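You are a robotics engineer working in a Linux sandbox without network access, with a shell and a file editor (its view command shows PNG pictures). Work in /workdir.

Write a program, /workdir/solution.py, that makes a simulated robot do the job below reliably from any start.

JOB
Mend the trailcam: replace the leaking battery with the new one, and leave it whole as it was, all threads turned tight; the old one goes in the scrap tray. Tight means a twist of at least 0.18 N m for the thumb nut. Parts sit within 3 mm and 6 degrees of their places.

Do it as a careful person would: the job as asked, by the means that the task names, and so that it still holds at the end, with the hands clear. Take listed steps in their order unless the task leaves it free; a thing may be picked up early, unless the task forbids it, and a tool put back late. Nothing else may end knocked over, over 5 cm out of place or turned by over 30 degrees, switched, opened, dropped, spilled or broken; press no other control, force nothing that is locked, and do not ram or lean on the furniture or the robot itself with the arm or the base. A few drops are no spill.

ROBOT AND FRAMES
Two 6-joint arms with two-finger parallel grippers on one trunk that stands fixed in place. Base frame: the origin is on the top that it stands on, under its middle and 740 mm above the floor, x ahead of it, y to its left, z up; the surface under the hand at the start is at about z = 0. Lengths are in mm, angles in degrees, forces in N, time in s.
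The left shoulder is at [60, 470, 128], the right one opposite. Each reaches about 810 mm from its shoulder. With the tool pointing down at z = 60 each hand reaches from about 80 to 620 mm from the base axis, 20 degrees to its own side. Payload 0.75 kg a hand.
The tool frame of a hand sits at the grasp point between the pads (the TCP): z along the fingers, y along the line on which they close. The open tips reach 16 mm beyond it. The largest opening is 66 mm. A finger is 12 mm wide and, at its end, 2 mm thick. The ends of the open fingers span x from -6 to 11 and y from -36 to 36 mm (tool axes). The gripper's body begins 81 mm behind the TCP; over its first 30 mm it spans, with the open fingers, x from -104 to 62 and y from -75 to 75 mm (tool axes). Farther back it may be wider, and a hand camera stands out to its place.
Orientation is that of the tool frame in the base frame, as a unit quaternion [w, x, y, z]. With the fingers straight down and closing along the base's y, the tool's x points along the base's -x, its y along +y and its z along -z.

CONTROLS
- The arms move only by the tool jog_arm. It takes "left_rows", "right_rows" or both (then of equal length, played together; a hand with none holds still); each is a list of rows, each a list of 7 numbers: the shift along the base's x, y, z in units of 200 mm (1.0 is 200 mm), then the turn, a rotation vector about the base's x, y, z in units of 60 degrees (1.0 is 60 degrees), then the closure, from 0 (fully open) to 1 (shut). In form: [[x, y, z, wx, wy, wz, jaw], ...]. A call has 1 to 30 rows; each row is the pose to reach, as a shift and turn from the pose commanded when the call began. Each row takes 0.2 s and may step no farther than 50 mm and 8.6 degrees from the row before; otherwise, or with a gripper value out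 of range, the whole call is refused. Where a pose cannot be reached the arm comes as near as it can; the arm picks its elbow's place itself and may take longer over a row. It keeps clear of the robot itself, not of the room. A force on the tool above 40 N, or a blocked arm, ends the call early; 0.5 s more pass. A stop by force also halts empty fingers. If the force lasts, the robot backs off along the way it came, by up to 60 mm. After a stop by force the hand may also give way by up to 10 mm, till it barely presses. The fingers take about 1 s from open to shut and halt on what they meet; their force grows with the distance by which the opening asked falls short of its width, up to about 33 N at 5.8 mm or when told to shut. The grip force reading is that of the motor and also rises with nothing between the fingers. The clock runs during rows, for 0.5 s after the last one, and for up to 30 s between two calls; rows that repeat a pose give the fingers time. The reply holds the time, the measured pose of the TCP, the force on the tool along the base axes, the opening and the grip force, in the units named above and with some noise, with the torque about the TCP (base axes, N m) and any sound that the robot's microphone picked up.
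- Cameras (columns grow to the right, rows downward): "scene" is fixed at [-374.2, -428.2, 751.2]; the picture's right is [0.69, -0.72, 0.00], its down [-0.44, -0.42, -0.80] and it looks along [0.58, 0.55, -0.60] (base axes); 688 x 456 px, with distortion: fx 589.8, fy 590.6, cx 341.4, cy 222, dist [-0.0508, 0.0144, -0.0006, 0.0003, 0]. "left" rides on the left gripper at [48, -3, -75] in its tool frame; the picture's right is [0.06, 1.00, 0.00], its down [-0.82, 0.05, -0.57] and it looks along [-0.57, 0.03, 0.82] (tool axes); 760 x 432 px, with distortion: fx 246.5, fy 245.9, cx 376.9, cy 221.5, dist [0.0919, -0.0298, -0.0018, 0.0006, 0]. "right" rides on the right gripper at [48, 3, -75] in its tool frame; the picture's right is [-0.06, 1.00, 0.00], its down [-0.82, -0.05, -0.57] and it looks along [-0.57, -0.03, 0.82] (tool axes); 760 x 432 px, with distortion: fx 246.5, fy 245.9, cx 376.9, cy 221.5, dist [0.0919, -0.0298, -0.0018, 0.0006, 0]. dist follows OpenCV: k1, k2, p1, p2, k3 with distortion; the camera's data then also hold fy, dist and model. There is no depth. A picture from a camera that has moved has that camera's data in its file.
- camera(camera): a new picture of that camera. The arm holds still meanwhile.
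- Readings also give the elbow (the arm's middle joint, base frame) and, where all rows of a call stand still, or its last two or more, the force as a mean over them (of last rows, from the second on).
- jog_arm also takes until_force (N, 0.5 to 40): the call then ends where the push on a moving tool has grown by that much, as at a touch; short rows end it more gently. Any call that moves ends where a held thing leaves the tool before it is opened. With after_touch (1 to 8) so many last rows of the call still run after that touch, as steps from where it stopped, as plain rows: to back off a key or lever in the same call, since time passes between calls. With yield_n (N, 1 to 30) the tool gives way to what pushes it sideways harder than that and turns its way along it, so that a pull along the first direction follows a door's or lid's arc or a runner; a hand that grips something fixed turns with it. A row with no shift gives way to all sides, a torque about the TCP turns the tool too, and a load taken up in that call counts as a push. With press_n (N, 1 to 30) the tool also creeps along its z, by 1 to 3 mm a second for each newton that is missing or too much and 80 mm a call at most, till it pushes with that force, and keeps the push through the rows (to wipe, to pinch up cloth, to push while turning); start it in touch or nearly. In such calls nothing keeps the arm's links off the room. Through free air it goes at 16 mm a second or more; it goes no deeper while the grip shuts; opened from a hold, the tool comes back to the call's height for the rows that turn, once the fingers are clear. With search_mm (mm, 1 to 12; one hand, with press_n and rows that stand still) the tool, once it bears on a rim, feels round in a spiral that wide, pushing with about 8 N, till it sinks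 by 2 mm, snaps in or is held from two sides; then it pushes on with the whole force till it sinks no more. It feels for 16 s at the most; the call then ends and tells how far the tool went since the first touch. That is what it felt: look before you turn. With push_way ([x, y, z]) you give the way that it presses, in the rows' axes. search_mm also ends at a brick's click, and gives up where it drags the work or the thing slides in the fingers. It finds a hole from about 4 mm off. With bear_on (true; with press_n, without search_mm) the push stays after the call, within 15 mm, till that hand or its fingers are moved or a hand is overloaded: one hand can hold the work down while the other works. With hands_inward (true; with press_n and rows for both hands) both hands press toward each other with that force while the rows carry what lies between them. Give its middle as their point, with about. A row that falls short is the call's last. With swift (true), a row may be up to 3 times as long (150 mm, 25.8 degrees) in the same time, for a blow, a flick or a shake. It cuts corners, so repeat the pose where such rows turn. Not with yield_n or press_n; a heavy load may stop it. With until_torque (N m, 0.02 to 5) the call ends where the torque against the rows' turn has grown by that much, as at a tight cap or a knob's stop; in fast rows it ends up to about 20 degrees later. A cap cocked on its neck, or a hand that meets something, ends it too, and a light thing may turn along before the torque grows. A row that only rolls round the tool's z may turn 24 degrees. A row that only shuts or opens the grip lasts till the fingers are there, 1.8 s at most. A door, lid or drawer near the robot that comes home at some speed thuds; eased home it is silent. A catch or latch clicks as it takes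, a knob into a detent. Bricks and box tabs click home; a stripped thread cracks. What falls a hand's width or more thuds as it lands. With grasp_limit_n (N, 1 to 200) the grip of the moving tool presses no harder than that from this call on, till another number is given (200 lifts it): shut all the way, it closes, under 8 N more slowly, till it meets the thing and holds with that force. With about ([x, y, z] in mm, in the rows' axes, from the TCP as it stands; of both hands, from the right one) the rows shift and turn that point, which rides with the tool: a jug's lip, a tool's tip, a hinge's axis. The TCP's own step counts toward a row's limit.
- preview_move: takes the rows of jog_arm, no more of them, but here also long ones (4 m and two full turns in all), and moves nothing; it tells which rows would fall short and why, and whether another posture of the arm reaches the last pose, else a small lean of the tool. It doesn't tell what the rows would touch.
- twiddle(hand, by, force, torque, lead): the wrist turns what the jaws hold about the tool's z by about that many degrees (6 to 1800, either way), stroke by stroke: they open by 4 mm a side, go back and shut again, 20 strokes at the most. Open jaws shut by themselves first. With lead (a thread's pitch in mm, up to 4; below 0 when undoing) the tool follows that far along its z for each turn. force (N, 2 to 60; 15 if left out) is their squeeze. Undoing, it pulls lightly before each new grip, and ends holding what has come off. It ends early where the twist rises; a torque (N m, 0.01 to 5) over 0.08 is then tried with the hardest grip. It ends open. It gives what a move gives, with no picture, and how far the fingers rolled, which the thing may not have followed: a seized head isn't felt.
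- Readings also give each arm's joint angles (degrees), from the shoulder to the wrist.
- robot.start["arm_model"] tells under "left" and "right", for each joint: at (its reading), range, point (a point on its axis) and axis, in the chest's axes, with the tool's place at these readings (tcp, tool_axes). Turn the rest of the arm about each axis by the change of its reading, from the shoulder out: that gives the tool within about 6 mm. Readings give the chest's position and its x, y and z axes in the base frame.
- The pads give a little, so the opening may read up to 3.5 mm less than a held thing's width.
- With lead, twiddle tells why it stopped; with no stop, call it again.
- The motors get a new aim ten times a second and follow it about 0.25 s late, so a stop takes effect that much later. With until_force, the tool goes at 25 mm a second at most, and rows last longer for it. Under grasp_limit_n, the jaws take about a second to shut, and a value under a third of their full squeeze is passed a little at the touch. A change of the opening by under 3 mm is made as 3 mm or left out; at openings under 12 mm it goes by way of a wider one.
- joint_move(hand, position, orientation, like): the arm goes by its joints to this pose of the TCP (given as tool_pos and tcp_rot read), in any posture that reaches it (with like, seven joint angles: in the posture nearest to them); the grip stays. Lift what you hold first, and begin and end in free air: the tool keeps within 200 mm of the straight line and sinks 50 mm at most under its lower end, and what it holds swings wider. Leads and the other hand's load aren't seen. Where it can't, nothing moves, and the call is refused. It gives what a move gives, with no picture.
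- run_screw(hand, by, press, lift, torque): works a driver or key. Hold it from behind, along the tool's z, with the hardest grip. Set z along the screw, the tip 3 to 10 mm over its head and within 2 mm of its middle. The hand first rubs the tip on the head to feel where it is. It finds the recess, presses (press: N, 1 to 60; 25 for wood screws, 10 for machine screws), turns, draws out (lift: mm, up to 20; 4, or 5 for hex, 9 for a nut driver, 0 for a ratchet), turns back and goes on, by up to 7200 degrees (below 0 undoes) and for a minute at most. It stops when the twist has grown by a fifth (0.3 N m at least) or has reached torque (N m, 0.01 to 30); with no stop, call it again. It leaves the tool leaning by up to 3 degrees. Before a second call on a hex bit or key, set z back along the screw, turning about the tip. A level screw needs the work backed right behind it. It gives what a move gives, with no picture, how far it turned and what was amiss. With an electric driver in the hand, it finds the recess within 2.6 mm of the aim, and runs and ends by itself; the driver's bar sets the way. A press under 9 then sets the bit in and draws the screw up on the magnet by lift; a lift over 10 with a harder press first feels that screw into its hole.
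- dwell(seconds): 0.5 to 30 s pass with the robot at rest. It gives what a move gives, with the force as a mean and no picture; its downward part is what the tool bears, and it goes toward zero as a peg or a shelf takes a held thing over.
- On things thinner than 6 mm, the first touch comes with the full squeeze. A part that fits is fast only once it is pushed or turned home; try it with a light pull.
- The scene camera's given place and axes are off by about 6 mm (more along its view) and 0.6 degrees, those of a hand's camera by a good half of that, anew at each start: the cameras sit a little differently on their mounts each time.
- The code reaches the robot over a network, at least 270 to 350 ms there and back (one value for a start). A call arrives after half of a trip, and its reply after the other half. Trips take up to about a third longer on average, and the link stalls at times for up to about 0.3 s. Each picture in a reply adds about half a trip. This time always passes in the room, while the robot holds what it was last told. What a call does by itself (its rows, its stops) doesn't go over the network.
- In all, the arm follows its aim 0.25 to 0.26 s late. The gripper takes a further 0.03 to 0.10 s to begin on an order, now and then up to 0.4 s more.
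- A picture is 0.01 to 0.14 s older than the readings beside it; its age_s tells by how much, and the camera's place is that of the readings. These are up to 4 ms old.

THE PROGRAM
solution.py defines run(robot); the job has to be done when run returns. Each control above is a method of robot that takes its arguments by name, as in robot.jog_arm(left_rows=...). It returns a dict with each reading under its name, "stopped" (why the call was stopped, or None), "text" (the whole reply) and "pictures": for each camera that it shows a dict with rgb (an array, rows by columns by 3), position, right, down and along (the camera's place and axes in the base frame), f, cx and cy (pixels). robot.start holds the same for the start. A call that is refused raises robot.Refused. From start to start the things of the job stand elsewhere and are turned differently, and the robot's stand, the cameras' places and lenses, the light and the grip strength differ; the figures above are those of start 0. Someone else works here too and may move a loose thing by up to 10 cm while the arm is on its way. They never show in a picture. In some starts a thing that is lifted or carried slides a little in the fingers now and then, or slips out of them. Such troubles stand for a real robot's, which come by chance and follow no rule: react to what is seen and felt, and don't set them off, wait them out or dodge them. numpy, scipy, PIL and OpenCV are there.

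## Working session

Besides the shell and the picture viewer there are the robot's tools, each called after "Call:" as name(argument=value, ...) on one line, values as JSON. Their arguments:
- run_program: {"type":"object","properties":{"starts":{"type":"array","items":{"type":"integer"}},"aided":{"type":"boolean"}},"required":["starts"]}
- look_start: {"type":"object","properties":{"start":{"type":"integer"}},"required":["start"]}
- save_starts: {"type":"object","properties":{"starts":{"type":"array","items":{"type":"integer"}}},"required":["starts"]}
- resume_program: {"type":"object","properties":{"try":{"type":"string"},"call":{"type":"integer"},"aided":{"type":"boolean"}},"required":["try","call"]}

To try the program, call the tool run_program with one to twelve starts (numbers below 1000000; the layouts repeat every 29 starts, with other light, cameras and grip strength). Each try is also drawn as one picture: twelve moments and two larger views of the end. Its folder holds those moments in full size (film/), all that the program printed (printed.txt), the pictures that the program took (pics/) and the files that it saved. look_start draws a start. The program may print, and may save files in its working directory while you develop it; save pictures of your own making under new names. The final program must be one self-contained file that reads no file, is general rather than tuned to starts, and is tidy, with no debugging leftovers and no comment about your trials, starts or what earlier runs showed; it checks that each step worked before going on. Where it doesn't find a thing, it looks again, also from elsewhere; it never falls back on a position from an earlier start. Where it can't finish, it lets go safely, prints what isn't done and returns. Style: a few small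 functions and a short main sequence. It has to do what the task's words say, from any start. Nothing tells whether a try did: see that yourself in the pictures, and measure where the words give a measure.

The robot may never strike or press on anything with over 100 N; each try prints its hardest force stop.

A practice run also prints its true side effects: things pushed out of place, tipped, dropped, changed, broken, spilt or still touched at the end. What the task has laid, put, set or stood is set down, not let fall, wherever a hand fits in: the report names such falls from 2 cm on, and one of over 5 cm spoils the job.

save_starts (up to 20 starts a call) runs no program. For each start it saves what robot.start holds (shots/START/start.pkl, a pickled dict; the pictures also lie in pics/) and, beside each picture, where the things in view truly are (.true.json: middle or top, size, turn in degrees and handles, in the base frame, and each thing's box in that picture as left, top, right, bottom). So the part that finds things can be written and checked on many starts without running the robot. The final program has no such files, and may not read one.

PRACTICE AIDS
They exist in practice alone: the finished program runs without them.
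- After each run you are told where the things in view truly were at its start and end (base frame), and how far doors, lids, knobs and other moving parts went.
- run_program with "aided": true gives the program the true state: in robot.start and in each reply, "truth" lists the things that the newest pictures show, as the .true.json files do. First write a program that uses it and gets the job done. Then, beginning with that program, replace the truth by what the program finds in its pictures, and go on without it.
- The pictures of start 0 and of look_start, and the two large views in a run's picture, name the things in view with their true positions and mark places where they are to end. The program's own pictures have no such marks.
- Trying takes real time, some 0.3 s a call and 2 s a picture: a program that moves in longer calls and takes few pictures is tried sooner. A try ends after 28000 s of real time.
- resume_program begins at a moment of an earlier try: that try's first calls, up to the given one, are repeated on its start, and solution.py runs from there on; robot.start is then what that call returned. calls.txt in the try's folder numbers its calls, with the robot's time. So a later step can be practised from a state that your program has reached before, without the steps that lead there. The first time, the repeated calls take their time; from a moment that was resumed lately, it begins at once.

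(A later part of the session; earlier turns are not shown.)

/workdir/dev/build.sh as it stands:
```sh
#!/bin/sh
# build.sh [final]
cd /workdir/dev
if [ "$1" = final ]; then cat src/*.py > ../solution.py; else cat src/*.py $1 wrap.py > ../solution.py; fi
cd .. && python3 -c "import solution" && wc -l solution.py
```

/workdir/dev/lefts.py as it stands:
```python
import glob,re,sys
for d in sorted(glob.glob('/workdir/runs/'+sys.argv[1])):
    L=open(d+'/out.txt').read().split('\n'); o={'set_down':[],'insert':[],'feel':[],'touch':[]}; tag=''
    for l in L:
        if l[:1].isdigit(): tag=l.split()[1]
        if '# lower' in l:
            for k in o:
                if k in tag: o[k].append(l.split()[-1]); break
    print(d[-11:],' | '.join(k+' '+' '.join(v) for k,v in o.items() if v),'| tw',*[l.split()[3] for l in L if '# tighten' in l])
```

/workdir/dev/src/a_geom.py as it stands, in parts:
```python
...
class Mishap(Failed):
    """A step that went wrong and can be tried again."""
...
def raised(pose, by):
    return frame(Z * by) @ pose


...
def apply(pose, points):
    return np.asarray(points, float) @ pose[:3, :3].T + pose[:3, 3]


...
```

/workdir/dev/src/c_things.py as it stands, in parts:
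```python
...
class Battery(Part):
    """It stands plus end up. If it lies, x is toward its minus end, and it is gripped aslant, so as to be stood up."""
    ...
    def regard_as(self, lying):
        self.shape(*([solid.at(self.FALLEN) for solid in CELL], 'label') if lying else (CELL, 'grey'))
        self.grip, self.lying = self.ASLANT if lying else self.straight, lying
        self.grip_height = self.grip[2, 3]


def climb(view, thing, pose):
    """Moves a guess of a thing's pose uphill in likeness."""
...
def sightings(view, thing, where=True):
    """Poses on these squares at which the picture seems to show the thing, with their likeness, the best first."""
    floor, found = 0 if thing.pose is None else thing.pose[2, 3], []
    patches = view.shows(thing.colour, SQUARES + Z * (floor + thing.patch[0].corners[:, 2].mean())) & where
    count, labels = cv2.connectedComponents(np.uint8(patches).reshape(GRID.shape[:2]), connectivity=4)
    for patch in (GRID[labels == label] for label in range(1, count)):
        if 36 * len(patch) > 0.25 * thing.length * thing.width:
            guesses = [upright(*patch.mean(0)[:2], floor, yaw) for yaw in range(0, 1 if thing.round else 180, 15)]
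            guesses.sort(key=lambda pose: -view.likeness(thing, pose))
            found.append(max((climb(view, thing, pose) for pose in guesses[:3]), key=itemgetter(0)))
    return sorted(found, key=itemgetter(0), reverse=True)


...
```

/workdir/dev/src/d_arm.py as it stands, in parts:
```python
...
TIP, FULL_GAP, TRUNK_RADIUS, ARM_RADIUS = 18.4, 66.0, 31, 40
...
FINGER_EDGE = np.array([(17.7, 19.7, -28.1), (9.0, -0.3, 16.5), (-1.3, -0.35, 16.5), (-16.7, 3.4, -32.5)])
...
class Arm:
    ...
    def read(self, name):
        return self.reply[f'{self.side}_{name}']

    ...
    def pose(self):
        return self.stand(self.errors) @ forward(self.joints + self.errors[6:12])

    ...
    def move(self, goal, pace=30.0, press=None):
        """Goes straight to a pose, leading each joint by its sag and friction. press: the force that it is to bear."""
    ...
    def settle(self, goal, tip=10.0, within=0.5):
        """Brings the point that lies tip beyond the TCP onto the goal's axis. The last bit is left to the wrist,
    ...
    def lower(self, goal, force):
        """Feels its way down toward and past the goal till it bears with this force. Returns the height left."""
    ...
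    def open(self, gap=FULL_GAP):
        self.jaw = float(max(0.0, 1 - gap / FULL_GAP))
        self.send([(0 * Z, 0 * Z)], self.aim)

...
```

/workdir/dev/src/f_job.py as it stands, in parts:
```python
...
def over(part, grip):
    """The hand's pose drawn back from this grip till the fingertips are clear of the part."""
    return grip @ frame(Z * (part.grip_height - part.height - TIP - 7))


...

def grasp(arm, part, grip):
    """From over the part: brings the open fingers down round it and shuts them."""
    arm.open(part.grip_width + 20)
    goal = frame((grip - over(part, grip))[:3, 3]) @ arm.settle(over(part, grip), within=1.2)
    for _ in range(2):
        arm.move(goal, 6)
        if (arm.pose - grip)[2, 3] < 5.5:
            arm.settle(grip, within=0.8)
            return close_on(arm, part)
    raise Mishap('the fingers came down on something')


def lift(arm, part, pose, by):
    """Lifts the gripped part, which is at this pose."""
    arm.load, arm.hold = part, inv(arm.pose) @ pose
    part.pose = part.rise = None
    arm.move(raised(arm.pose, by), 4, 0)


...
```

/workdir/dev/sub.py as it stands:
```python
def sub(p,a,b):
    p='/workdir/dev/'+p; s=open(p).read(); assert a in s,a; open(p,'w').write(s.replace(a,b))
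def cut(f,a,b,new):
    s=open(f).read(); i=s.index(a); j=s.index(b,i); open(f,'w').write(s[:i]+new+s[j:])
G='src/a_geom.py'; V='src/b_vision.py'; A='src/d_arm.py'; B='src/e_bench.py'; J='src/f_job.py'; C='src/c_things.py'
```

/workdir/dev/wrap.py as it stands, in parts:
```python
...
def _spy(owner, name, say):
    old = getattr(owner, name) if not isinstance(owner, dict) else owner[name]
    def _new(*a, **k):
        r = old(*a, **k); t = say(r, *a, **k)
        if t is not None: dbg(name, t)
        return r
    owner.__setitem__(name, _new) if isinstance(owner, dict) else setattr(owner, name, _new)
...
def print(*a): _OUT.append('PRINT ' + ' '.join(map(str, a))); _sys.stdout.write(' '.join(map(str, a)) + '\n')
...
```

```bash
cd /workdir/dev; python3 lefts.py '038_*' | cut -c1-260
```

```text
38_start135 set_down -2.2 -1.4 1.6 3.3 0.1 | insert 6.8 0.1 0.4 15.9 4.6 4.5 | feel 0.1 0.2 -0.0 0.9 0.9 | touch -0.3 | tw 0.31 0.29
38_start136 set_down 0.1 -0.9 2.6 1.5 1.2 | insert 7.9 1.5 0.6 4.7 5.2 | feel 0.1 0.3 0.1 0.9 1.1 | touch 0.4 | tw 0.35 0.31
38_start137 set_down -1.5 2.3 0.5 1.0 -0.3 | insert 5.7 1.2 4.2 4.2 0.3 | feel 0.1 0.1 0.1 | touch 0.4 | tw
38_start138 set_down -0.9 -1.4 1.2 2.1 0.2 | insert 6.0 1.8 0.8 5.0 4.7 | feel -0.3 -0.0 -0.1 0.8 0.7 | touch 0.8 | tw 0.35 0.30
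38_start139 set_down -0.7 -0.6 0.5 2.6 1.3 -0.5 | insert 8.2 1.0 0.5 5.4 4.7 | feel -0.2 0.0 -0.3 0.6 0.8 | touch 0.1 | tw 0.34 0.30
38_start140 set_down -0.5 -0.8 4.2 1.2 1.7 | insert 7.1 1.1 0.7 5.0 5.0 | feel -0.1 -0.2 -0.1 0.5 0.8 | touch 0.5 | tw 0.29 0.32
38_start142 set_down -1.5 0.4 0.0 0.5 -0.0 0.5 | insert 7.4 18.9 18.9 18.9 18.9 0.9 0.0 4.5 10.4 4.4 | feel -0.3 -0.2 -0.2 0.6 0.5 | touch -0.1 | tw 0.31 0.32
38_start143 set_down -0.2 -0.1 2.2 1.0 0.9 | insert 7.1 0.6 4.4 4.3 0.3 4.7 5.2 | feel -0.1 -0.0 -0.2 0.4 0.8 | touch 0.1 | tw 0.32 0.31
38_start144 set_down -1.6 -0.8 1.1 1.6 -0.9 -0.1 | insert 7.4 1.2 0.4 4.6 4.6 | feel 0.3 0.2 0.4 1.1 0.9 | touch -0.1 | tw 0.32 0.29
38_start145 set_down -0.1 -0.3 0.5 2.0 0.3 0.5 0.1 | insert 6.3 0.6 26.3 -0.1 5.2 11.3 11.2 5.1 | feel -0.1 0.0 0.1 -0.0 0.8 1.2 | touch -0.5 | tw 0.30 0.33
38_start152 set_down -0.3 -0.1 2.2 1.6 0.7 | insert 7.0 1.3 0.1 4.2 10.8 4.5 | feel -0.0 -0.2 -0.1 0.5 0.8 | touch 0.3 | tw 0.36 0.41
38_start158 set_down -0.9 -1.4 3.1 0.8 1.2 -3.0 | touch -0.5 | tw
```

```bash
cd /workdir/dev; grep -n "PRINT" -m1 -B32 -A3 ../runs/038_start137/out.txt | grep -v "# \(fit\|settle\)" | cut -c1-210; echo; grep -n "PRINT" -m1 -B16 -A1 ../runs/038_start138/out.txt | grep -v "# \(fit\|settle\)" | cut -c1-210
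```

```text
1043-      # move to [216.4 612.7 213.4] err [ 0.6  1.8 -2.9] dq [ 0.38  0.88 -0.07 -0.17 -0.03  0.31] press None
1044-468 take/pick_up/hover/travel/move t=975.4 l p=[216.9, 617.8, 113.7] j7=-52.8 F=[2.6, 2.6, -0.3] Tz=0.03 gap=65.9/0.1 
1045-      # move to [216.4 612.7 121. ] err [ 0.9 -0.1 -0.5] dq [-0.27  0.62 -0.37  0.1   0.37 -0.47] press None
1046-469 fit/take/pick_up/hover/look PICTURE left
1047-      # sightings thumb nut 0.87 [217. 613.] 0; 0.27 [316. 547.] 0
1048-      # best_sighting thumb nut grey 0.87 [216.8 612.8   0. ] yaw 0.0 z [0. 0. 1.]
1049-      # spot thumb nut True [216.8 612.8   0. ] yaw 180.0 z [0. 0. 1.]
1051-      # hover left thumb nut [217.7 613.6   0. ] yaw 170.1 z [0. 0. 1.] grip [217.7 613.6  21. ] yaw 170.1 z [ 0.  0. -1.]
1052-470 fit/take/pick_up/move t=978.2 l p=[217.1, 616.1, 35.3] j7=-53.3 F=[1.8, 0.5, -2.7] Tz=-0.05 gap=65.9/0.0 
1053-      # move to [217.7 613.6  42.1] err [-0.4 -0.  -0.1] dq [ 0.11  0.12 -0.08 -0.05  0.19  0.3 ] press None
1054-471 fit/take/pick_up/look PICTURE left
1055-      # likeness thumb nut 0.94
1056-472 fit/take/pick_up/grasp/open t=980.0 l p=[217.0, 616.5, 35.4] j7=-53.8 F=[0.8, 1.8, -3.6] Tz=-0.06 gap=46.0/0.0 
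1057-473 take/pick_up/grasp/settle/move t=981.6 l p=[217.3, 617.3, 36.2] j7=-52.9 F=[-0.5, -1.1, 1.8] Tz=0.02 gap=46.0/0.0 
1058-      # move to [217.7 613.6  42.1] err [-0.3  1.2  0.7] dq [ 0.19 -0.29  0.08  0.13 -0.22 -0.19] press None
1059-474 take/pick_up/grasp/settle/move t=983.4 l p=[217.4, 616.8, 36.3] j7=-53.4 F=[1.1, 1.0, 0.1] Tz=-0.04 gap=46.0/0.1 
1060-      # move to [217.7 613.6  42.9] err [-0.1  0.7  0.1] dq [-0.04 -0.01 -0.01  0.27 -0.09 -0.06] press None
1062-475 fit/take/pick_up/grasp/move t=985.7 l p=[217.1, 615.1, 16.2] j7=-53.8 F=[-4.8, -5.5, 11.0] Tz=-0.06 gap=45.2/0.0 
1063-      # move to [217.7 613.6  21. ] err [-0.5 -0.3  1.8] dq [ 0.17 -0.45 -0.04 -0.18  0.47  0.35] press None
1064-476 take/pick_up/grasp/settle/move t=987.3 l p=[217.4, 615.3, 16.2] j7=-53.0 F=[-3.9, -3.3, 12.0] Tz=0.12 gap=44.9/0.0 
1065-      # move to [217.7 613.6  21. ] err [-0.2 -0.1  1.8] dq [ 0.14 -0.44 -0.05 -0.15  0.41  0.06] press None
1066-477 take/pick_up/grasp/settle/move t=989.0 l p=[217.3, 615.2, 16.1] j7=-53.0 F=[-6.3, -7.0, 13.7] Tz=0.06 gap=44.9/0.1 
1067-      # move to [217.7 613.6  21. ] err [-0.3 -0.2  1.7] dq [ 0.14 -0.44 -0.02 -0.15  0.38 -0.05] press None
1068-478 take/pick_up/grasp/settle/move t=990.7 l p=[217.4, 615.4, 16.0] j7=-53.0 F=[-7.5, -8.0, 18.5] Tz=0.03 gap=44.5/0.0 
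1069-      # move to [217.7 613.6  21. ] err [-0.2  0.   1.6] dq [ 0.16 -0.39 -0.05 -0.15  0.35 -0.03] press None
1070-479 take/pick_up/grasp/settle/move t=992.4 l p=[217.4, 615.4, 16.0] j7=-53.0 F=[-9.9, -10.3, 19.9] Tz=0.05 gap=44.5/0.0 
1071-      # move to [217.7 613.6  21. ] err [-0.2  0.   1.6] dq [ 0.23 -0.33 -0.1  -0.26  0.44  0.12] press None
1072-480 take/pick_up/grasp/settle/move t=994.1 l p=[217.9, 615.2, 15.9] j7=-51.9 F=[-10.4, -7.7, 22.9] Tz=0.12 gap=44.5/0.1 
1073-      # move to [217.7 613.6  21. ] err [ 0.2 -0.2  1.5] dq [-0.35 -0.28 -0.12  0.44  0.4  -1.21] press None
1074-481 take/pick_up/grasp/settle/move t=995.6 l p=[217.7, 615.0, 16.2] j7=-52.4 F=[-3.9, -4.6, 8.3] Tz=-0.01 gap=45.2/0.1 {'stopped': 'stopped in row 3 (left hand): the force on the tool passed its limit at 4
1075:PRINT fit thumb nut: stopped in row 3 (left hand): the force on the tool passed its limit at 41 N (the readings are from after the stop); the commanded pose is now the measured one
1076-482 recover/open t=996.9 l p=[217.5, 613.2, 16.1] j7=-51.7 F=[0.2, -3.1, 9.3] Tz=-0.01 gap=49.1/0.1 {'stops so far': '1, the hardest at 41 N'}
1077-483 recover/move t=1001.3 l p=[220.4, 618.2, 76.6] j7=-51.9 F=[-1.2, -2.7, 3.1] Tz=-0.02 gap=49.9/0.0 {'stops so far': '1, the hardest at 41 N'}
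1078-      # move to [217.6 611.4  82.7] err [3.1 2.9 0.6] dq [-0.08  0.15 -0.26  0.12 -0.8   0.32] press 0

762-      # hover left contact bar [272.3 431.6   0.2] yaw 90.5 z [0. 0. 1.] grip [272.3 431.6  24.2] yaw 90.5 z [ 0.  0. -1.]
763-345 fit/take/pick_up/move t=732.3 l p=[271.8, 440.0, 35.1] j7=-82.2 F=[3.3, -0.6, 0.1] Tz=-0.02 gap=65.5/0.0 
764-      # move to [272.3 431.6  38.1] err [-0.2  0.6  0.5] dq [ 0.08 -0.   -0.13  0.08  0.35  0.27] press None
765-346 fit/take/pick_up/look PICTURE left
766-      # likeness contact bar 0.89
767-347 fit/take/pick_up/grasp/open t=734.3 l p=[272.1, 440.1, 35.1] j7=-82.3 F=[6.3, -2.0, -1.0] Tz=-0.07 gap=33.6/0.0 
768-348 take/pick_up/grasp/settle/move t=736.0 l p=[271.6, 440.1, 33.9] j7=-81.9 F=[-0.1, 0.6, -3.9] Tz=0.04 gap=33.6/0.0 
769-      # move to [272.3 431.6  38.1] err [-0.3  0.7 -0.6] dq [ 0.15 -0.01  0.17  0.04 -0.2  -0.14] press None
771-349 fit/take/pick_up/grasp/move t=738.0 l p=[272.0, 438.7, 20.7] j7=-82.3 F=[1.5, -0.2, -2.0] Tz=0.07 gap=33.6/0.1 
772-      # move to [272.2 431.6  24.2] err [ 0.3 -0.2  0. ] dq [-0.05 -0.01 -0.01  0.01 -0.08  0.13] press None
773-350 take/pick_up/grasp/settle/move t=739.7 l p=[271.3, 438.7, 20.4] j7=-82.0 F=[-4.8, -0.1, -2.1] Tz=-0.06 gap=33.6/0.0 
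774-      # move to [272.3 431.6  24.2] err [-0.5 -0.2 -0.3] dq [-0.12 -0.01  0.08  0.08 -0.05  0.09] press None
776-351 take/pick_up/grasp/close_on/shut t=741.1 l p=[271.8, 438.6, 21.3] j7=-81.3 F=[-0.1, -0.8, 3.4] Tz=0.05 gap=12.9/30.1 {'stopped': 'stopped in row 1 (left hand): the force on the tool passed its limit at 
777:PRINT fit contact bar: stopped in row 1 (left hand): the force on the tool passed its limit at 40 N (the readings are from after the stop); the commanded pose is now the measured one
778-352 recover/open t=742.4 l p=[271.8, 438.8, 21.2] j7=-81.3 F=[1.0, -0.8, 1.7] Tz=0.07 gap=17.8/0.0 {'stops so far': '1, the hardest at 40 N'}
```

```bash
cd /workdir/dev; awk '/ fit\/take/{f=1} f' ../runs/038_start158/out.txt | grep  "PICTURE\|# \(sightings\|spot\|hover\|best_s\|likeness\)\|PRINT" | cut -c1-170 | head -90
```

```text
293 fit/take/pick_up/hover/look PICTURE left
      # sightings new battery 0.93 [239.  32.] 0; 0.40 [185.  40.] 0; 0.17 [337. 152.] 0
      # best_sighting new battery grey 0.93 [239.3  31.5   0. ] yaw 0.0 z [0. 0. 1.]
      # spot new battery True [239.3  31.5   0. ] yaw 0.0 z [0. 0. 1.]
      # hover left new battery [239.1  32.   -0.3] yaw 130.0 z [0. 0. 1.] grip [243.   27.3  40.3] yaw 130.0 z [-0.17  0.2  -0.97]
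295 fit/take/pick_up/look PICTURE left
      # likeness new battery 0.95
305 fit/take/pick_up/check_hold/look PICTURE left
311 take/hand_over/set_down/check_hold/look PICTURE left
326 take/hand_over/pick_up/hover/look PICTURE left
      # sightings new battery 0.91 [217. 233.] 0; 0.65 [127. 246.] 0; 0.61 [174. 280.] 0
      # best_sighting new battery grey 0.91 [216.9 233.1   0. ] yaw 0.0 z [0. 0. 1.]
      # spot new battery True [216.9 233.1   0. ] yaw 0.0 z [0. 0. 1.]
      # hover left new battery [216.9 233.1   0. ] yaw -9.7 z [0. 0. 1.] grip [213.9 233.6  40. ] yaw -9.7 z [ 0.  0. -1.]
328 fit/take/hand_over/pick_up/look PICTURE left
      # likeness new battery 0.00
PRINT fit new battery: it has been moved
336 search/look_round/look PICTURE left
338 search/look_round/look PICTURE left
340 search/look_round/look PICTURE left
342 search/look_round/look PICTURE left
344 search/look_round/look PICTURE left
      # sightings new battery 0.81 [152. 174.] 0; 0.33 [288. 254.] 0; 0.30 [309. 466.] 0
      # sightings new battery 0.38 [178. 141.] 0; 0.30 [149. 478.] 0; 0.23 [281. 267.] 0
      # sightings new battery 0.64 [99. 61.] 0; 0.44 [171. 145.] 0; 0.38 [ 8. 63.] 0
      # sightings new battery 0.51 [177. 144.] 0; 0.37 [39.  1.] 0; 0.37 [-58. 410.] 0
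      # sightings new battery 0.88 [152. 174.] 0; 0.75 [299. 709.] 0; 0.61 [39. -3.] 0
      # best_sighting new battery grey 0.75 [152.  173.8   0. ] yaw 0.0 z [0. 0. 1.]
      # sightings new battery 0.59 [145. 168.] 86; 0.41 [233. 665.] -0; 0.18 [586. 256.] 56
      # sightings new battery 0.55 [ 86. 725.] -180; 0.48 [285. 205.] 81; 0.00 [545. 173.] 7
      # sightings new battery 0.48 [-122. -110.] 43; 0.44 [-19.  36.] 35; 0.36 [122. 133.] 3
      # sightings new battery 0.43 [-87. 426.] 176; 0.41 [ 141. -437.] 150; 0.37 [  21. -388.] 13
      # sightings new battery 0.56 [326. 722.] 0; 0.46 [-84. 429.] -1; 0.41 [ 39. 375.] -8
      # best_sighting new battery label -1.00 None
      # sightings new battery 0.81 [152. 174.] 0; 0.33 [288. 254.] 0; 0.30 [309. 466.] 0
      # sightings new battery 0.38 [178. 141.] 0; 0.30 [149. 478.] 0; 0.23 [281. 267.] 0
      # sightings new battery 0.64 [99. 61.] 0; 0.44 [171. 145.] 0; 0.38 [ 8. 63.] 0
      # sightings new battery 0.51 [177. 144.] 0; 0.37 [39.  1.] 0; 0.37 [-58. 410.] 0
      # sightings new battery 0.88 [152. 174.] 0; 0.75 [299. 709.] 0; 0.61 [39. -3.] 0
      # best_sighting new battery grey 0.75 [152.  173.8   0. ] yaw 0.0 z [0. 0. 1.]
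      # spot new battery True [152.  173.8   0. ] yaw 0.0 z [0. 0. 1.]
350 fit/take/pick_up/hover/look PICTURE left
      # sightings new battery 0.43 [172. 149.] 0; 0.26 [276. 307.] 0; 0.20 [133. 377.] 0
      # best_sighting new battery grey -1.00 None
      # spot new battery False [152.  173.8   0. ] yaw 0.0 z [0. 0. 1.]
354 pick_up/hover/search/look_round/look PICTURE left
356 pick_up/hover/search/look_round/look PICTURE left
358 pick_up/hover/search/look_round/look PICTURE left
360 pick_up/hover/search/look_round/look PICTURE left
362 pick_up/hover/search/look_round/look PICTURE left
      # sightings new battery 0.89 [151. 173.] 0; 0.53 [160. 277.] 0; 0.43 [581. 117.] 0
      # sightings new battery 0.90 [150. 173.] 0; 0.48 [104. 135.] 0; 0.34 [161. -10.] 0
      # sightings new battery 0.89 [152. 175.] 0; 0.49 [ 8. 54.] 0; 0.43 [136. -39.] 0
      # sightings new battery 0.89 [152. 173.] 0; 0.41 [ -88. -369.] 0; 0.33 [106.  51.] 0
      # sightings new battery 0.83 [152. 172.] 0; 0.44 [31. 12.] 0; 0.43 [  8. -36.] 0
      # best_sighting new battery grey 0.89 [151.  173.3   0. ] yaw 0.0 z [0. 0. 1.]
      # sightings new battery 0.57 [166. 117.] 90; 0.56 [631.  98.] 93; 0.52 [107. 120.] 83
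      # sightings new battery 0.53 [158. 161.] 101; 0.51 [284. 205.] 85; 0.41 [206. 721.] 170
      # sightings new battery 0.70 [-21.  33.] 22; 0.47 [285. 205.] 86; 0.35 [  31. -385.] 3
      # sightings new battery 0.68 [-102. -433.] 1; 0.44 [ 18. -28.] 58; 0.41 [ 61. 379.] 2
      # sightings new battery 0.47 [-85. 673.] 102; 0.45 [144. 181.] 128; 0.45 [166. 117.] 86
      # best_sighting new battery label -1.00 None
      # sightings new battery 0.89 [151. 173.] 0; 0.53 [160. 277.] 0; 0.43 [581. 117.] 0
      # sightings new battery 0.90 [150. 173.] 0; 0.48 [104. 135.] 0; 0.34 [161. -10.] 0
      # sightings new battery 0.89 [152. 175.] 0; 0.49 [ 8. 54.] 0; 0.43 [136. -39.] 0
      # sightings new battery 0.89 [152. 173.] 0; 0.41 [ -88. -369.] 0; 0.33 [106.  51.] 0
      # sightings new battery 0.83 [152. 172.] 0; 0.44 [31. 12.] 0; 0.43 [  8. -36.] 0
      # best_sighting new battery grey 0.89 [151.  173.3   0. ] yaw 0.0 z [0. 0. 1.]
      # spot new battery True [151.  173.3   0. ] yaw 0.0 z [0. 0. 1.]
367 fit/take/pick_up/hover/look PICTURE left
      # sightings new battery 0.42 [172. 149.] 0; 0.26 [275. 304.] 0; 0.20 [130. 373.] 0
      # best_sighting new battery grey -1.00 None
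      # spot new battery False [151.  173.3   0. ] yaw 0.0 z [0. 0. 1.]
371 pick_up/hover/search/look_round/look PICTURE left
373 pick_up/hover/search/look_round/look PICTURE left
375 pick_up/hover/search/look_round/look PICTURE left
377 pick_up/hover/search/look_round/look PICTURE left
379 pick_up/hover/search/look_round/look PICTURE left
      # sightings new battery 0.89 [151. 172.] 0; 0.52 [161. 272.] 0; 0.30 [166.  96.] 0
      # sightings new battery 0.87 [151. 174.] 0; 0.35 [161. -10.] 0; 0.35 [413. 176.] 0
      # sightings new battery 0.90 [151. 174.] 0; 0.46 [ 6. 55.] 0; 0.42 [271. 196.] 0
      # sightings new battery 0.90 [152. 174.] 0; 0.42 [ -87. -371.] 0; 0.41 [32. -5.] 0
      # sightings new battery 0.83 [152. 174.] 0; 0.45 [  8. -35.] 0; 0.43 [172. 131.] 0
      # best_sighting new battery grey 0.89 [151.9 174.2   0. ] yaw 0.0 z [0. 0. 1.]
      # sightings new battery 0.56 [632.  64.] 89; 0.54 [107. 118.] 84; 0.50 [284. 205.] 84
      # sightings new battery 0.50 [284. 204.] 86; 0.50 [106. 118.] 90; 0.42 [ 85. 381.] 178
      # sightings new battery 0.72 [-18.  34.] 25; 0.49 [285. 204.] 84; 0.36 [  31. -386.] 1
      # sightings new battery 0.69 [-101. -433.] 180; 0.45 [ 17. -27.] 57; 0.43 [-96. 427.] 175
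      # sightings new battery 0.45 [168. 117.] 94; 0.45 [138. 181.] 149; 0.41 [ 86. 381.] 1
      # best_sighting new battery label -1.00 None
```

```bash
cd /workdir/dev; python3 see.py 038_start158 350 masks raw; sed -n '1079,1200p' ../runs/038_start137/out.txt | grep "grasp/move" -A1 | cut -c1-170; grep "set_down" -A1 ../runs/038_start137/out.txt | grep -B1 "move to \[21" | head -24 | cut -c1-170; grep "# survey" ../runs/038_start13[78]/out.txt | cut -c1-250
```

```text
495 fit/take/pick_up/grasp/move t=1025.2 l p=[214.6, 615.2, 16.1] j7=127.2 F=[-0.6, 0.9, 10.8] Tz=0.16 gap=45.2/0.2 {'stops so far': '1, the hardest at 41 N'}
      # move to [215.1 613.7  21.1] err [-0.5 -0.4  1.6] dq [-0.12 -0.44 -0.    0.23  0.42 -0.66] press None
--
515 fit/take/pick_up/grasp/move t=1065.2 l p=[217.8, 615.6, 15.9] j7=-53.1 F=[-4.1, -5.0, 11.4] Tz=0.05 gap=45.2/0.0 {'stops so far': '2, the hardest at 41 N'}
      # move to [217.7 613.8  21.1] err [ 0.2 -0.   1.5] dq [-0.04 -0.23 -0.18  0.01  0.46  0.04] press None
--
536 fit/take/pick_up/grasp/move t=1106.4 l p=[215.5, 615.7, 16.1] j7=126.4 F=[-1.8, -3.4, 3.9] Tz=0.0 gap=45.6/0.1 {'stops so far': '3, the hardest at 41 N'}
      # move to [215.1 613.9  21. ] err [0.5 0.  1.7] dq [-0.13 -0.32 -0.14  0.09  0.36 -0.34] press None
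206 remove/set_down/travel/move t=450.8 l p=[216.3, 620.2, 206.6] j7=-133.4 F=[2.0, 1.5, -4.7] Tz=-0.01 gap=25.0/32.7 
      # move to [215.9 611.8 216. ] err [ 0.5  0.8 -2.5] dq [ 0.04  0.64  0.04  0.01 -0.03  0.22] press None
207 remove/set_down/travel/move t=453.7 l p=[216.5, 614.4, 53.6] j7=-132.7 F=[0.9, -0.4, -2.7] Tz=-0.05 gap=25.0/33.1 
      # move to [215.9 611.8  61.3] err [ 0.9 -0.6 -1. ] dq [-0.28  0.33 -0.06 -0.01 -0.08 -0.3 ] press None
--
209 remove/set_down/move t=456.6 l p=[217.0, 614.8, 29.0] j7=-133.0 F=[-1.3, -1.4, -2.3] Tz=-0.08 gap=25.0/33.0 
      # move to [215.9 612.5  34.9] err [1.3 0.  0.8] dq [-0.18 -0.02 -0.19 -0.07  0.12  0.02] press None
210 remove/set_down/lower/move t=458.6 l p=[215.9, 613.9, 26.0] j7=-133.5 F=[1.5, 0.5, -4.4] Tz=-0.02 gap=25.0/32.4 
      # move to [215.9 612.5  32.7] err [ 0.2 -0.8 -0. ] dq [-0.14  0.09 -0.09 -0.07  0.25  0.05] press 0.0
211 remove/set_down/lower/move t=460.7 l p=[215.6, 615.4, 22.1] j7=-133.4 F=[2.7, 2.0, -3.8] Tz=0.05 gap=25.0/33.2 
      # move to [215.9 612.5  29.7] err [-0.1  0.9 -0.9] dq [ 0.22  0.34 -0.1  -0.04 -0.11  0.2 ] press 0.0
212 remove/set_down/lower/move t=462.8 l p=[215.5, 614.7, 18.9] j7=-133.7 F=[0.9, 0.8, -4.7] Tz=-0.09 gap=25.0/33.0 
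      # move to [215.9 612.5  25.8] err [-0.3  0.3 -0.2] dq [ 0.22  0.05  0.01 -0.17 -0.05  0.43] press 0.0
213 remove/set_down/lower/move t=464.8 l p=[216.0, 614.9, 18.7] j7=-133.8 F=[-2.3, -4.2, 9.4] Tz=-0.09 gap=25.0/33.0 
      # move to [215.9 612.5  22.6] err [0.2 0.5 2.8] dq [ 0.17 -0.57 -0.18 -0.14  0.54  0.35] press 0.0
214 remove/set_down/lower/move t=466.9 l p=[216.0, 614.7, 18.5] j7=-133.5 F=[-0.5, -0.5, 12.3] Tz=-0.05 gap=25.0/32.7 
      # move to [215.9 612.5  22.4] err [0.2 0.3 2.8] dq [ 0.02 -0.67 -0.09  0.03  0.43  0.08] press 3.2
--
215 remove/set_down/move t=468.6 l p=[216.1, 615.0, 18.8] j7=-133.2 F=[3.4, 3.7, -0.2] Tz=0.1 gap=25.0/32.8 
      # move to [216.1 612.8  25.1] err [0.1 0.3 0.3] dq [ 0.04 -0.08 -0.    0.01 -0.03 -0.13] press 0
--
217 remove/set_down/let_go/move t=472.4 l p=[216.9, 616.6, 44.8] j7=-133.6 F=[-1.7, -2.0, 1.0] Tz=-0.02 gap=40.2/0.1 
      # move to [216.3 613.1  49.5] err [0.8 0.7 1.9] dq [ 0.09 -0.41 -0.1  -0.14  0.05 -0.16] press None
../runs/038_start137/out.txt:      # survey left [134.8  68.3   0. ] yaw 89.6 z [0. 0. 1.] [ 0.    0.    2.62  0.61  0.45  0.    0.36 -1.01 -0.09 -1.7   1.13  0.19  0.3  -0.11 -0.01 -0.02  0.06  0.  ]
../runs/038_start138/out.txt:      # survey left [231.9  64.4   0. ] yaw 88.7 z [0. 0. 1.] [ 0.    0.    2.21  0.51  0.26 -0.   -0.29 -0.76 -0.17 -2.77  0.04 -2.08  0.27 -0.26  0.1  -0.38  0.14 -0.03]
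```

View /workdir/pics/a.png

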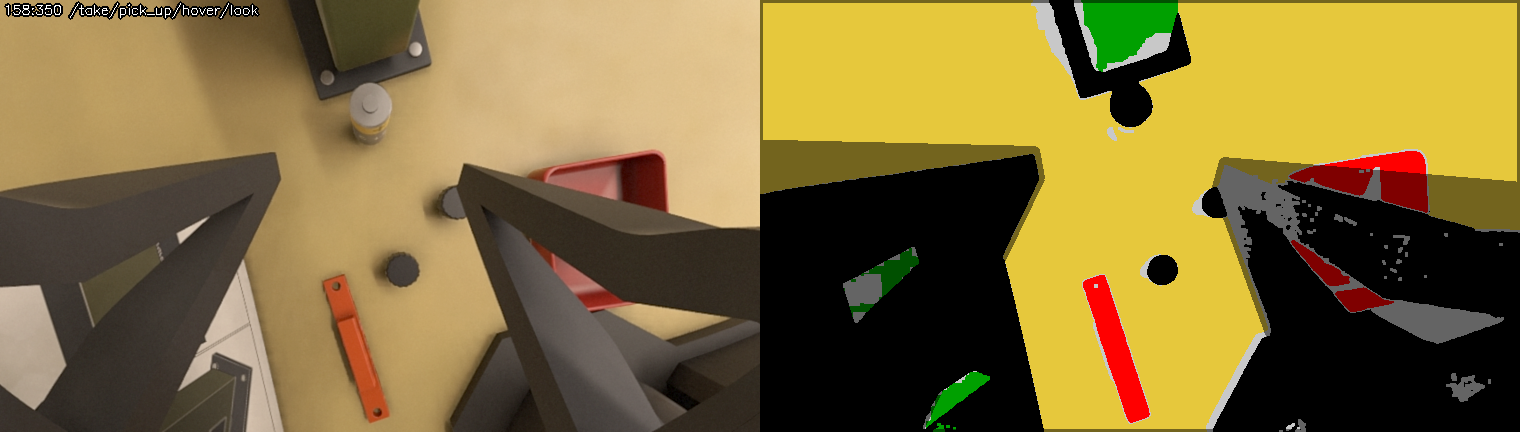

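```bash
cd /workdir/dev; cat > e_tmp.py <<'EOF'
from sub import *
sub(C,"""    floor, found = 0 if thing.pose is None else thing.pose[2, 3], []
""","""    floor, found = (0, []) if thing.pose is None else (thing.pose[2, 3], [climb(view, thing, thing.pose)])
""")
sub(C,'''"""Poses on these squares at which the picture seems to show the thing, with their likeness, the best first."""''',
'''"""Likeness and pose, the best first, wherever the picture seems to show the thing: near its place or on these squares."""''')
sub(J,"def lift(",'''def feel_table(arm, part, grip):
    """From over a low part: feels with the open fingers for the table. Returns how much higher it is than thought."""
    arm.open(part.grip_width + 20)
    arm.settle(over(part, grip), within=1.2)
    arm.move(raised(grip, 5), 6)
    higher = arm.lower(raised(grip, TIP - 1 - part.grip_height), 8)
    arm.move(over(part, raised(grip, higher)), 6, 0)
    if higher > 9:
        raise Mishap('the fingers came down on something')
    return higher


def lift(''')
sub(J,"""            grasp(arm, part, grip)
            lift(arm, part, pose, 40)
""","""            higher = feel_table(arm, part, grip) if part.grip_height < TIP + 10 else 0
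            grasp(arm, part, raised(grip, higher))
            lift(arm, part, raised(pose, higher), 40)
""")
EOF
python3 e_tmp.py; cat >> wrap.py <<'EOF'
_spy(globals(), 'feel_table', lambda r, a, p, g: f'{p.name} {r:.1f}')
EOF
sed -i "s/'feel':\[\],/'feel_table':[],'feel':[],/" lefts.py; ./build.sh; python3 -c "
exec(open('/workdir/dev/see.py').read().split('if __name__')[0])
b=Battery('n',0,40); b.regard_as(True); print(b.grip_height, b.grip, apply(b.grip,FINGER_EDGE))"; grep -n "likeness contact bar" -B2 ../runs/038_start13[78]/out.txt | grep PICT;  grep -n "likeness thumb" -m1 -B2 ../runs/038_start137/out.txt | grep PICT
```

```text
1452 solution.py
22.3298245314679 [[  0.82   0.     0.57 -17.88]
 [  0.    -1.     0.     0.  ]
 [  0.57   0.    -0.82  22.33]
 [  0.     0.     0.     1.  ]] [[-19.5  -19.7   55.5 ]
 [ -1.05   0.3   13.98]
 [ -9.48   0.35   8.07]
 [-50.2   -3.4   39.37]]
../runs/038_start137/out.txt-813-364 fit/take/pick_up/look PICTURE left
../runs/038_start138/out.txt-765-346 fit/take/pick_up/look PICTURE left
../runs/038_start138/out.txt-793-359 fit/take/pick_up/look PICTURE left
1054-471 fit/take/pick_up/look PICTURE left
```

```bash
cd /workdir/dev; sed -i 's/if part.grip_height < TIP + 10 else 0/if part.height < 20 else 0/' src/f_job.py; ./build.sh
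```

```text
1452 solution.py
```

Call:
run_program(starts=[137,158,146,147,148,149,150,151,153,154,155,156])

```text
start 137: the program ran to its end; ended at 1471 s after 691 calls; force stops 0; side effects: none; picture: runs/039_start137/film.png
truly, at the start (base frame, mm): new battery middle [191.0, 223.0, 25.0], turned -26.0 degrees; top cover middle [140.0, 70.0, 145.0], turned -90.0 degrees; thumb nut middle [140.0, 126.0, 174.0], turned -90.0 degrees; thumb nut middle [140.0, 14.0, 174.0], turned -90.0 degrees; cam scrap top [58.0, 230.0, 4.0], turned -90.0 degrees; leaflet middle [369.0, 355.0, 133.0], turned -102.0 degrees; mug middle [498.0, -443.0, 48.0], turned -60.0 degrees; scrap tray middle [58.0, 230.0, 13.0], turned -90.0 degrees
truly, at the end (base frame, mm): top cover middle [139.0, 71.0, 145.0], turned -90.0 degrees; thumb nut middle [140.0, 126.0, 174.0], turned 114.0 degrees; thumb nut middle [140.0, 14.0, 174.0], turned 42.0 degrees; leaking battery middle [57.0, 230.0, 29.0], turned -110.0 degrees; cam scrap top [58.0, 229.0, 4.0], turned -90.0 degrees; leaflet middle [369.0, 355.0, 133.0], turned -102.0 degrees; mug middle [498.0, -443.0, 48.0], turned -60.0 degrees; scrap tray middle [58.0, 229.0, 13.0], turned -90.0 degrees
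The trailcam is mended.

start 158: the program ran to its end; ended at 1556 s after 710 calls; force stops 0; side effects: none; picture: runs/039_start158/film.png
truly, at the start (base frame, mm): new battery middle [242.0, 32.0, 25.0], turned 63.0 degrees; top cover middle [140.0, 70.0, 145.0], turned -90.0 degrees; thumb nut middle [140.0, 126.0, 174.0], turned -90.0 degrees; thumb nut middle [140.0, 14.0, 174.0], turned -90.0 degrees; cam scrap top [14.0, 304.0, 4.0], turned -98.0 degrees; leaflet middle [391.0, 383.0, 133.0], turned -96.0 degrees; mug middle [498.0, -443.0, 48.0], turned -60.0 degrees; scrap tray middle [14.0, 304.0, 13.0], turned -98.0 degrees
truly, at the end (base frame, mm): top cover middle [139.0, 70.0, 145.0], turned -90.0 degrees; thumb nut middle [140.0, 126.0, 174.0], turned 118.0 degrees; thumb nut middle [140.0, 14.0, 174.0], turned 134.0 degrees; leaking battery middle [14.0, 304.0, 29.0], turned -107.0 degrees; cam scrap top [14.0, 304.0, 4.0], turned -98.0 degrees; leaflet middle [391.0, 383.0, 133.0], turned -96.0 degrees; mug middle [498.0, -443.0, 48.0], turned -60.0 degrees; scrap tray middle [14.0, 304.0, 13.0], turned -98.0 degrees
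The trailcam is mended.

start 146: the program ran to its end; ended at 1423 s after 669 calls; force stops 0; side effects: none; picture: runs/039_start146/film.png
truly, at the start (base frame, mm): new battery middle [154.0, 55.0, 25.0], turned -15.0 degrees; top cover middle [290.0, 120.0, 145.0], turned -90.0 degrees; thumb nut middle [290.0, 176.0, 174.0], turned -90.0 degrees; thumb nut middle [290.0, 64.0, 174.0], turned -90.0 degrees; cam scrap top [279.0, 347.0, 4.0], turned -58.0 degrees; scrap tray middle [279.0, 347.0, 13.0], turned -58.0 degrees; leaflet middle [532.0, 450.0, 133.0], turned -77.0 degrees
truly, at the end (base frame, mm): top cover middle [289.0, 121.0, 145.0], turned -90.0 degrees; thumb nut middle [290.0, 176.0, 174.0], turned 122.0 degrees; thumb nut middle [290.0, 64.0, 174.0], turned 123.0 degrees; leaking battery middle [279.0, 346.0, 29.0], turned -28.0 degrees; cam scrap top [279.0, 347.0, 4.0], turned -58.0 degrees; scrap tray middle [279.0, 347.0, 13.0], turned -58.0 degrees; leaflet middle [532.0, 450.0, 133.0], turned -77.0 degrees
The trailcam is mended.

start 147: the program ran to its end; ended at 1492 s after 723 calls; force stops 0; side effects: none; picture: runs/039_start147/film.png
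truly, at the start (base frame, mm): new battery middle [99.0, 87.0, 25.0], turned 165.0 degrees; top cover middle [240.0, 70.0, 145.0], turned -90.0 degrees; thumb nut middle [240.0, 126.0, 174.0], turned -90.0 degrees; thumb nut middle [240.0, 14.0, 174.0], turned -90.0 degrees; cam scrap top [251.0, 267.0, 4.0], turned 75.0 degrees; leaflet middle [457.0, 391.0, 133.0], turned -92.0 degrees; scrap tray middle [251.0, 267.0, 13.0], turned 75.0 degrees; mug middle [598.0, -443.0, 48.0], turned -60.0 degrees
truly, at the end (base frame, mm): top cover middle [240.0, 71.0, 145.0], turned -90.0 degrees; thumb nut middle [240.0, 126.0, 174.0], turned 109.0 degrees; thumb nut middle [240.0, 14.0, 174.0], turned 138.0 degrees; leaking battery middle [254.0, 265.0, 29.0], turned -45.0 degrees; cam scrap top [252.0, 267.0, 4.0], turned 75.0 degrees; leaflet middle [457.0, 391.0, 133.0], turned -92.0 degrees; scrap tray middle [252.0, 267.0, 13.0], turned 75.0 degrees; mug middle [598.0, -443.0, 48.0], turned -60.0 degrees
The trailcam is mended.

start 148: the program ran to its end; ended at 1498 s after 730 calls; force stops 0; side effects: none; picture: runs/039_start148/film.png
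truly, at the start (base frame, mm): new battery middle [277.0, 123.0, 25.0], turned -124.0 degrees; top cover middle [140.0, 70.0, 145.0], turned -90.0 degrees; thumb nut middle [140.0, 126.0, 174.0], turned -90.0 degrees; thumb nut middle [140.0, 14.0, 174.0], turned -90.0 degrees; leaflet middle [364.0, 393.0, 133.0], turned -75.0 degrees; mug middle [498.0, -443.0, 48.0], turned -60.0 degrees; scrap tray middle [39.0, 262.0, 13.0], turned -111.0 degrees
truly, at the end (base frame, mm): top cover middle [140.0, 70.0, 145.0], turned -91.0 degrees; thumb nut middle [140.0, 126.0, 174.0], turned 59.0 degrees; thumb nut middle [140.0, 14.0, 174.0], turned 123.0 degrees; leaking battery middle [39.0, 260.0, 29.0], turned -99.0 degrees; cam scrap top [39.0, 262.0, 4.0], turned -111.0 degrees; leaflet middle [364.0, 393.0, 133.0], turned -75.0 degrees; mug middle [498.0, -443.0, 48.0], turned -60.0 degrees; scrap tray middle [39.0, 262.0, 13.0], turned -111.0 degrees
The trailcam is mended.

start 149: the program ran to its end; ended at 1494 s after 726 calls; force stops 0; side effects: none; picture: runs/039_start149/film.png
truly, at the start (base frame, mm): new battery middle [290.0, 237.0, 25.0], turned -164.0 degrees; top cover middle [240.0, 70.0, 145.0], turned -90.0 degrees; thumb nut middle [240.0, 126.0, 174.0], turned -90.0 degrees; thumb nut middle [240.0, 14.0, 174.0], turned -90.0 degrees; cam scrap top [101.0, 249.0, 4.0], turned -108.0 degrees; leaflet middle [513.0, 471.0, 133.0], turned -91.0 degrees; scrap tray middle [101.0, 249.0, 13.0], turned -108.0 degrees; mug middle [598.0, -443.0, 48.0], turned -60.0 degrees
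truly, at the end (base frame, mm): top cover middle [240.0, 71.0, 145.0], turned -90.0 degrees; thumb nut middle [240.0, 126.0, 174.0], turned 110.0 degrees; thumb nut middle [240.0, 14.0, 174.0], turned 146.0 degrees; leaking battery middle [100.0, 248.0, 29.0], turned -79.0 degrees; cam scrap top [101.0, 248.0, 4.0], turned -108.0 degrees; leaflet middle [513.0, 471.0, 133.0], turned -91.0 degrees; scrap tray middle [101.0, 248.0, 13.0], turned -108.0 degrees; mug middle [598.0, -443.0, 48.0], turned -60.0 degrees
The trailcam is mended.

start 150: the program ran to its end; ended at 1338 s after 642 calls; force stops 0; side effects: none; picture: runs/039_start150/film.png
truly, at the start (base frame, mm): new battery middle [117.0, 34.0, 25.0], turned -137.0 degrees; top cover middle [290.0, 120.0, 145.0], turned -90.0 degrees; thumb nut middle [290.0, 176.0, 174.0], turned -90.0 degrees; thumb nut middle [290.0, 64.0, 174.0], turned -90.0 degrees; cam scrap top [185.0, 271.0, 4.0], turned 14.0 degrees; scrap tray middle [185.0, 271.0, 13.0], turned 14.0 degrees
truly, at the end (base frame, mm): top cover middle [290.0, 121.0, 145.0], turned 90.0 degrees; thumb nut middle [290.0, 176.0, 174.0], turned 124.0 degrees; thumb nut middle [290.0, 64.0, 174.0], turned 120.0 degrees; leaking battery middle [182.0, 272.0, 29.0], turned -56.0 degrees; cam scrap top [183.0, 274.0, 4.0], turned 16.0 degrees; scrap tray middle [183.0, 274.0, 13.0], turned 16.0 degrees
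remove cover: stopped in row 7 (left hand): the held thing left the tool; the commanded pose is now the measured one
The trailcam is mended.

start 151: the program ran to its end; ended at 1591 s after 757 calls; force stops 0; side effects: none; picture: runs/039_start151/film.png
truly, at the start (base frame, mm): new battery middle [316.0, -9.0, 25.0], turned 40.0 degrees; top cover middle [240.0, 70.0, 145.0], turned -90.0 degrees; thumb nut middle [240.0, 126.0, 174.0], turned -90.0 degrees; thumb nut middle [240.0, 14.0, 174.0], turned -90.0 degrees; cam scrap top [307.0, 236.0, 4.0], turned -80.0 degrees; scrap tray middle [307.0, 236.0, 13.0], turned -80.0 degrees; mug middle [598.0, -443.0, 48.0], turned -60.0 degrees; leaflet middle [539.0, 476.0, 133.0], turned -92.0 degrees
truly, at the end (base frame, mm): top cover middle [240.0, 69.0, 145.0], turned -90.0 degrees; thumb nut middle [240.0, 126.0, 174.0], turned 129.0 degrees; thumb nut middle [240.0, 14.0, 174.0], turned 116.0 degrees; leaking battery middle [309.0, 235.0, 29.0], turned -49.0 degrees; cam scrap top [307.0, 236.0, 4.0], turned -79.0 degrees; leaflet middle [539.0, 476.0, 133.0], turned -92.0 degrees; scrap tray middle [307.0, 236.0, 13.0], turned -79.0 degrees; mug middle [598.0, -443.0, 48.0], turned -60.0 degrees
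The trailcam is mended.

start 153: the program ran to its end; ended at 1514 s after 733 calls; force stops 0; side effects: none; picture: runs/039_start153/film.png
truly, at the start (base frame, mm): new battery middle [143.0, -161.0, 25.0], turned -46.0 degrees; top cover middle [140.0, 70.0, 145.0], turned -90.0 degrees; thumb nut middle [140.0, 126.0, 174.0], turned -90.0 degrees; thumb nut middle [140.0, 14.0, 174.0], turned -90.0 degrees; cam scrap top [83.0, 251.0, 4.0], turned 7.0 degrees; leaflet middle [434.0, 401.0, 133.0], turned -91.0 degrees; mug middle [498.0, -443.0, 48.0], turned -60.0 degrees; scrap tray middle [83.0, 251.0, 13.0], turned 7.0 degrees
truly, at the end (base frame, mm): top cover middle [140.0, 71.0, 145.0], turned -90.0 degrees; thumb nut middle [140.0, 126.0, 174.0], turned 127.0 degrees; thumb nut middle [140.0, 14.0, 174.0], turned 131.0 degrees; leaking battery middle [83.0, 251.0, 29.0], turned -83.0 degrees; cam scrap top [83.0, 251.0, 4.0], turned 7.0 degrees; leaflet middle [434.0, 401.0, 133.0], turned -91.0 degrees; mug middle [498.0, -443.0, 48.0], turned -60.0 degrees; scrap tray middle [83.0, 251.0, 13.0], turned 7.0 degrees
The trailcam is mended.

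start 154: the program ran to its end; ended at 1666 s after 783 calls; force stops 0; side effects: none; picture: runs/039_start154/film.png
truly, at the start (base frame, mm): new battery middle [-2.0, -174.0, 25.0], turned -57.0 degrees; top cover middle [190.0, 20.0, 145.0], turned -90.0 degrees; thumb nut middle [190.0, 76.0, 174.0], turned -90.0 degrees; thumb nut middle [190.0, -36.0, 174.0], turned -90.0 degrees; cam scrap top [174.0, 285.0, 4.0], turned -78.0 degrees; mug middle [548.0, -493.0, 48.0], turned -60.0 degrees; scrap tray middle [174.0, 285.0, 13.0], turned -78.0 degrees; leaflet middle [474.0, 413.0, 133.0], turned -105.0 degrees
truly, at the end (base frame, mm): top cover middle [190.0, 19.0, 145.0], turned -90.0 degrees; thumb nut middle [190.0, 76.0, 174.0], turned 135.0 degrees; thumb nut middle [190.0, -36.0, 174.0], turned -12.0 degrees; leaking battery middle [175.0, 282.0, 29.0], turned -57.0 degrees; cam scrap top [174.0, 284.0, 4.0], turned -78.0 degrees; leaflet middle [474.0, 413.0, 133.0], turned -105.0 degrees; scrap tray middle [174.0, 284.0, 13.0], turned -78.0 degrees; mug middle [548.0, -493.0, 48.0], turned -60.0 degrees
The trailcam is mended.

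start 155: the program ran to its end; ended at 1491 s after 726 calls; force stops 0; side effects: none; picture: runs/039_start155/film.png
truly, at the start (base frame, mm): new battery middle [128.0, 62.0, 25.0], turned -74.0 degrees; top cover middle [290.0, 120.0, 145.0], turned -90.0 degrees; thumb nut middle [290.0, 176.0, 174.0], turned -90.0 degrees; thumb nut middle [290.0, 64.0, 174.0], turned -90.0 degrees; cam scrap top [257.0, 343.0, 4.0], turned -101.0 degrees; scrap tray middle [257.0, 343.0, 13.0], turned -101.0 degrees; leaflet middle [522.0, 446.0, 133.0], turned -102.0 degrees
truly, at the end (base frame, mm): top cover middle [289.0, 121.0, 145.0], turned -90.0 degrees; thumb nut middle [290.0, 176.0, 174.0], turned 119.0 degrees; thumb nut middle [290.0, 64.0, 174.0], turned 105.0 degrees; leaking battery middle [259.0, 342.0, 29.0], turned -31.0 degrees; cam scrap top [258.0, 343.0, 4.0], turned -101.0 degrees; scrap tray middle [258.0, 343.0, 13.0], turned -101.0 degrees; leaflet middle [522.0, 446.0, 133.0], turned -102.0 degrees
fit contact bar: it has been moved
The trailcam is mended.

start 156: the program ran to its end; ended at 1404 s after 658 calls; force stops 0; side effects: none; picture: runs/039_start156/film.png
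truly, at the start (base frame, mm): new battery middle [129.0, 106.0, 25.0], turned -96.0 degrees; top cover middle [290.0, 120.0, 145.0], turned -90.0 degrees; thumb nut middle [290.0, 176.0, 174.0], turned -90.0 degrees; thumb nut middle [290.0, 64.0, 174.0], turned -90.0 degrees; cam scrap top [215.0, 258.0, 4.0], turned 3.0 degrees; scrap tray middle [215.0, 258.0, 13.0], turned 3.0 degrees; leaflet middle [625.0, 394.0, 133.0], turned -83.0 degrees
truly, at the end (base frame, mm): top cover middle [290.0, 120.0, 145.0], turned -90.0 degrees; thumb nut middle [290.0, 176.0, 174.0], turned 123.0 degrees; thumb nut middle [290.0, 64.0, 174.0], turned 122.0 degrees; leaking battery middle [217.0, 256.0, 29.0], turned 34.0 degrees; cam scrap top [215.0, 257.0, 4.0], turned 3.0 degrees; scrap tray middle [215.0, 257.0, 13.0], turned 3.0 degrees; leaflet middle [625.0, 394.0, 133.0], turned -83.0 degrees
The trailcam is mended.
```

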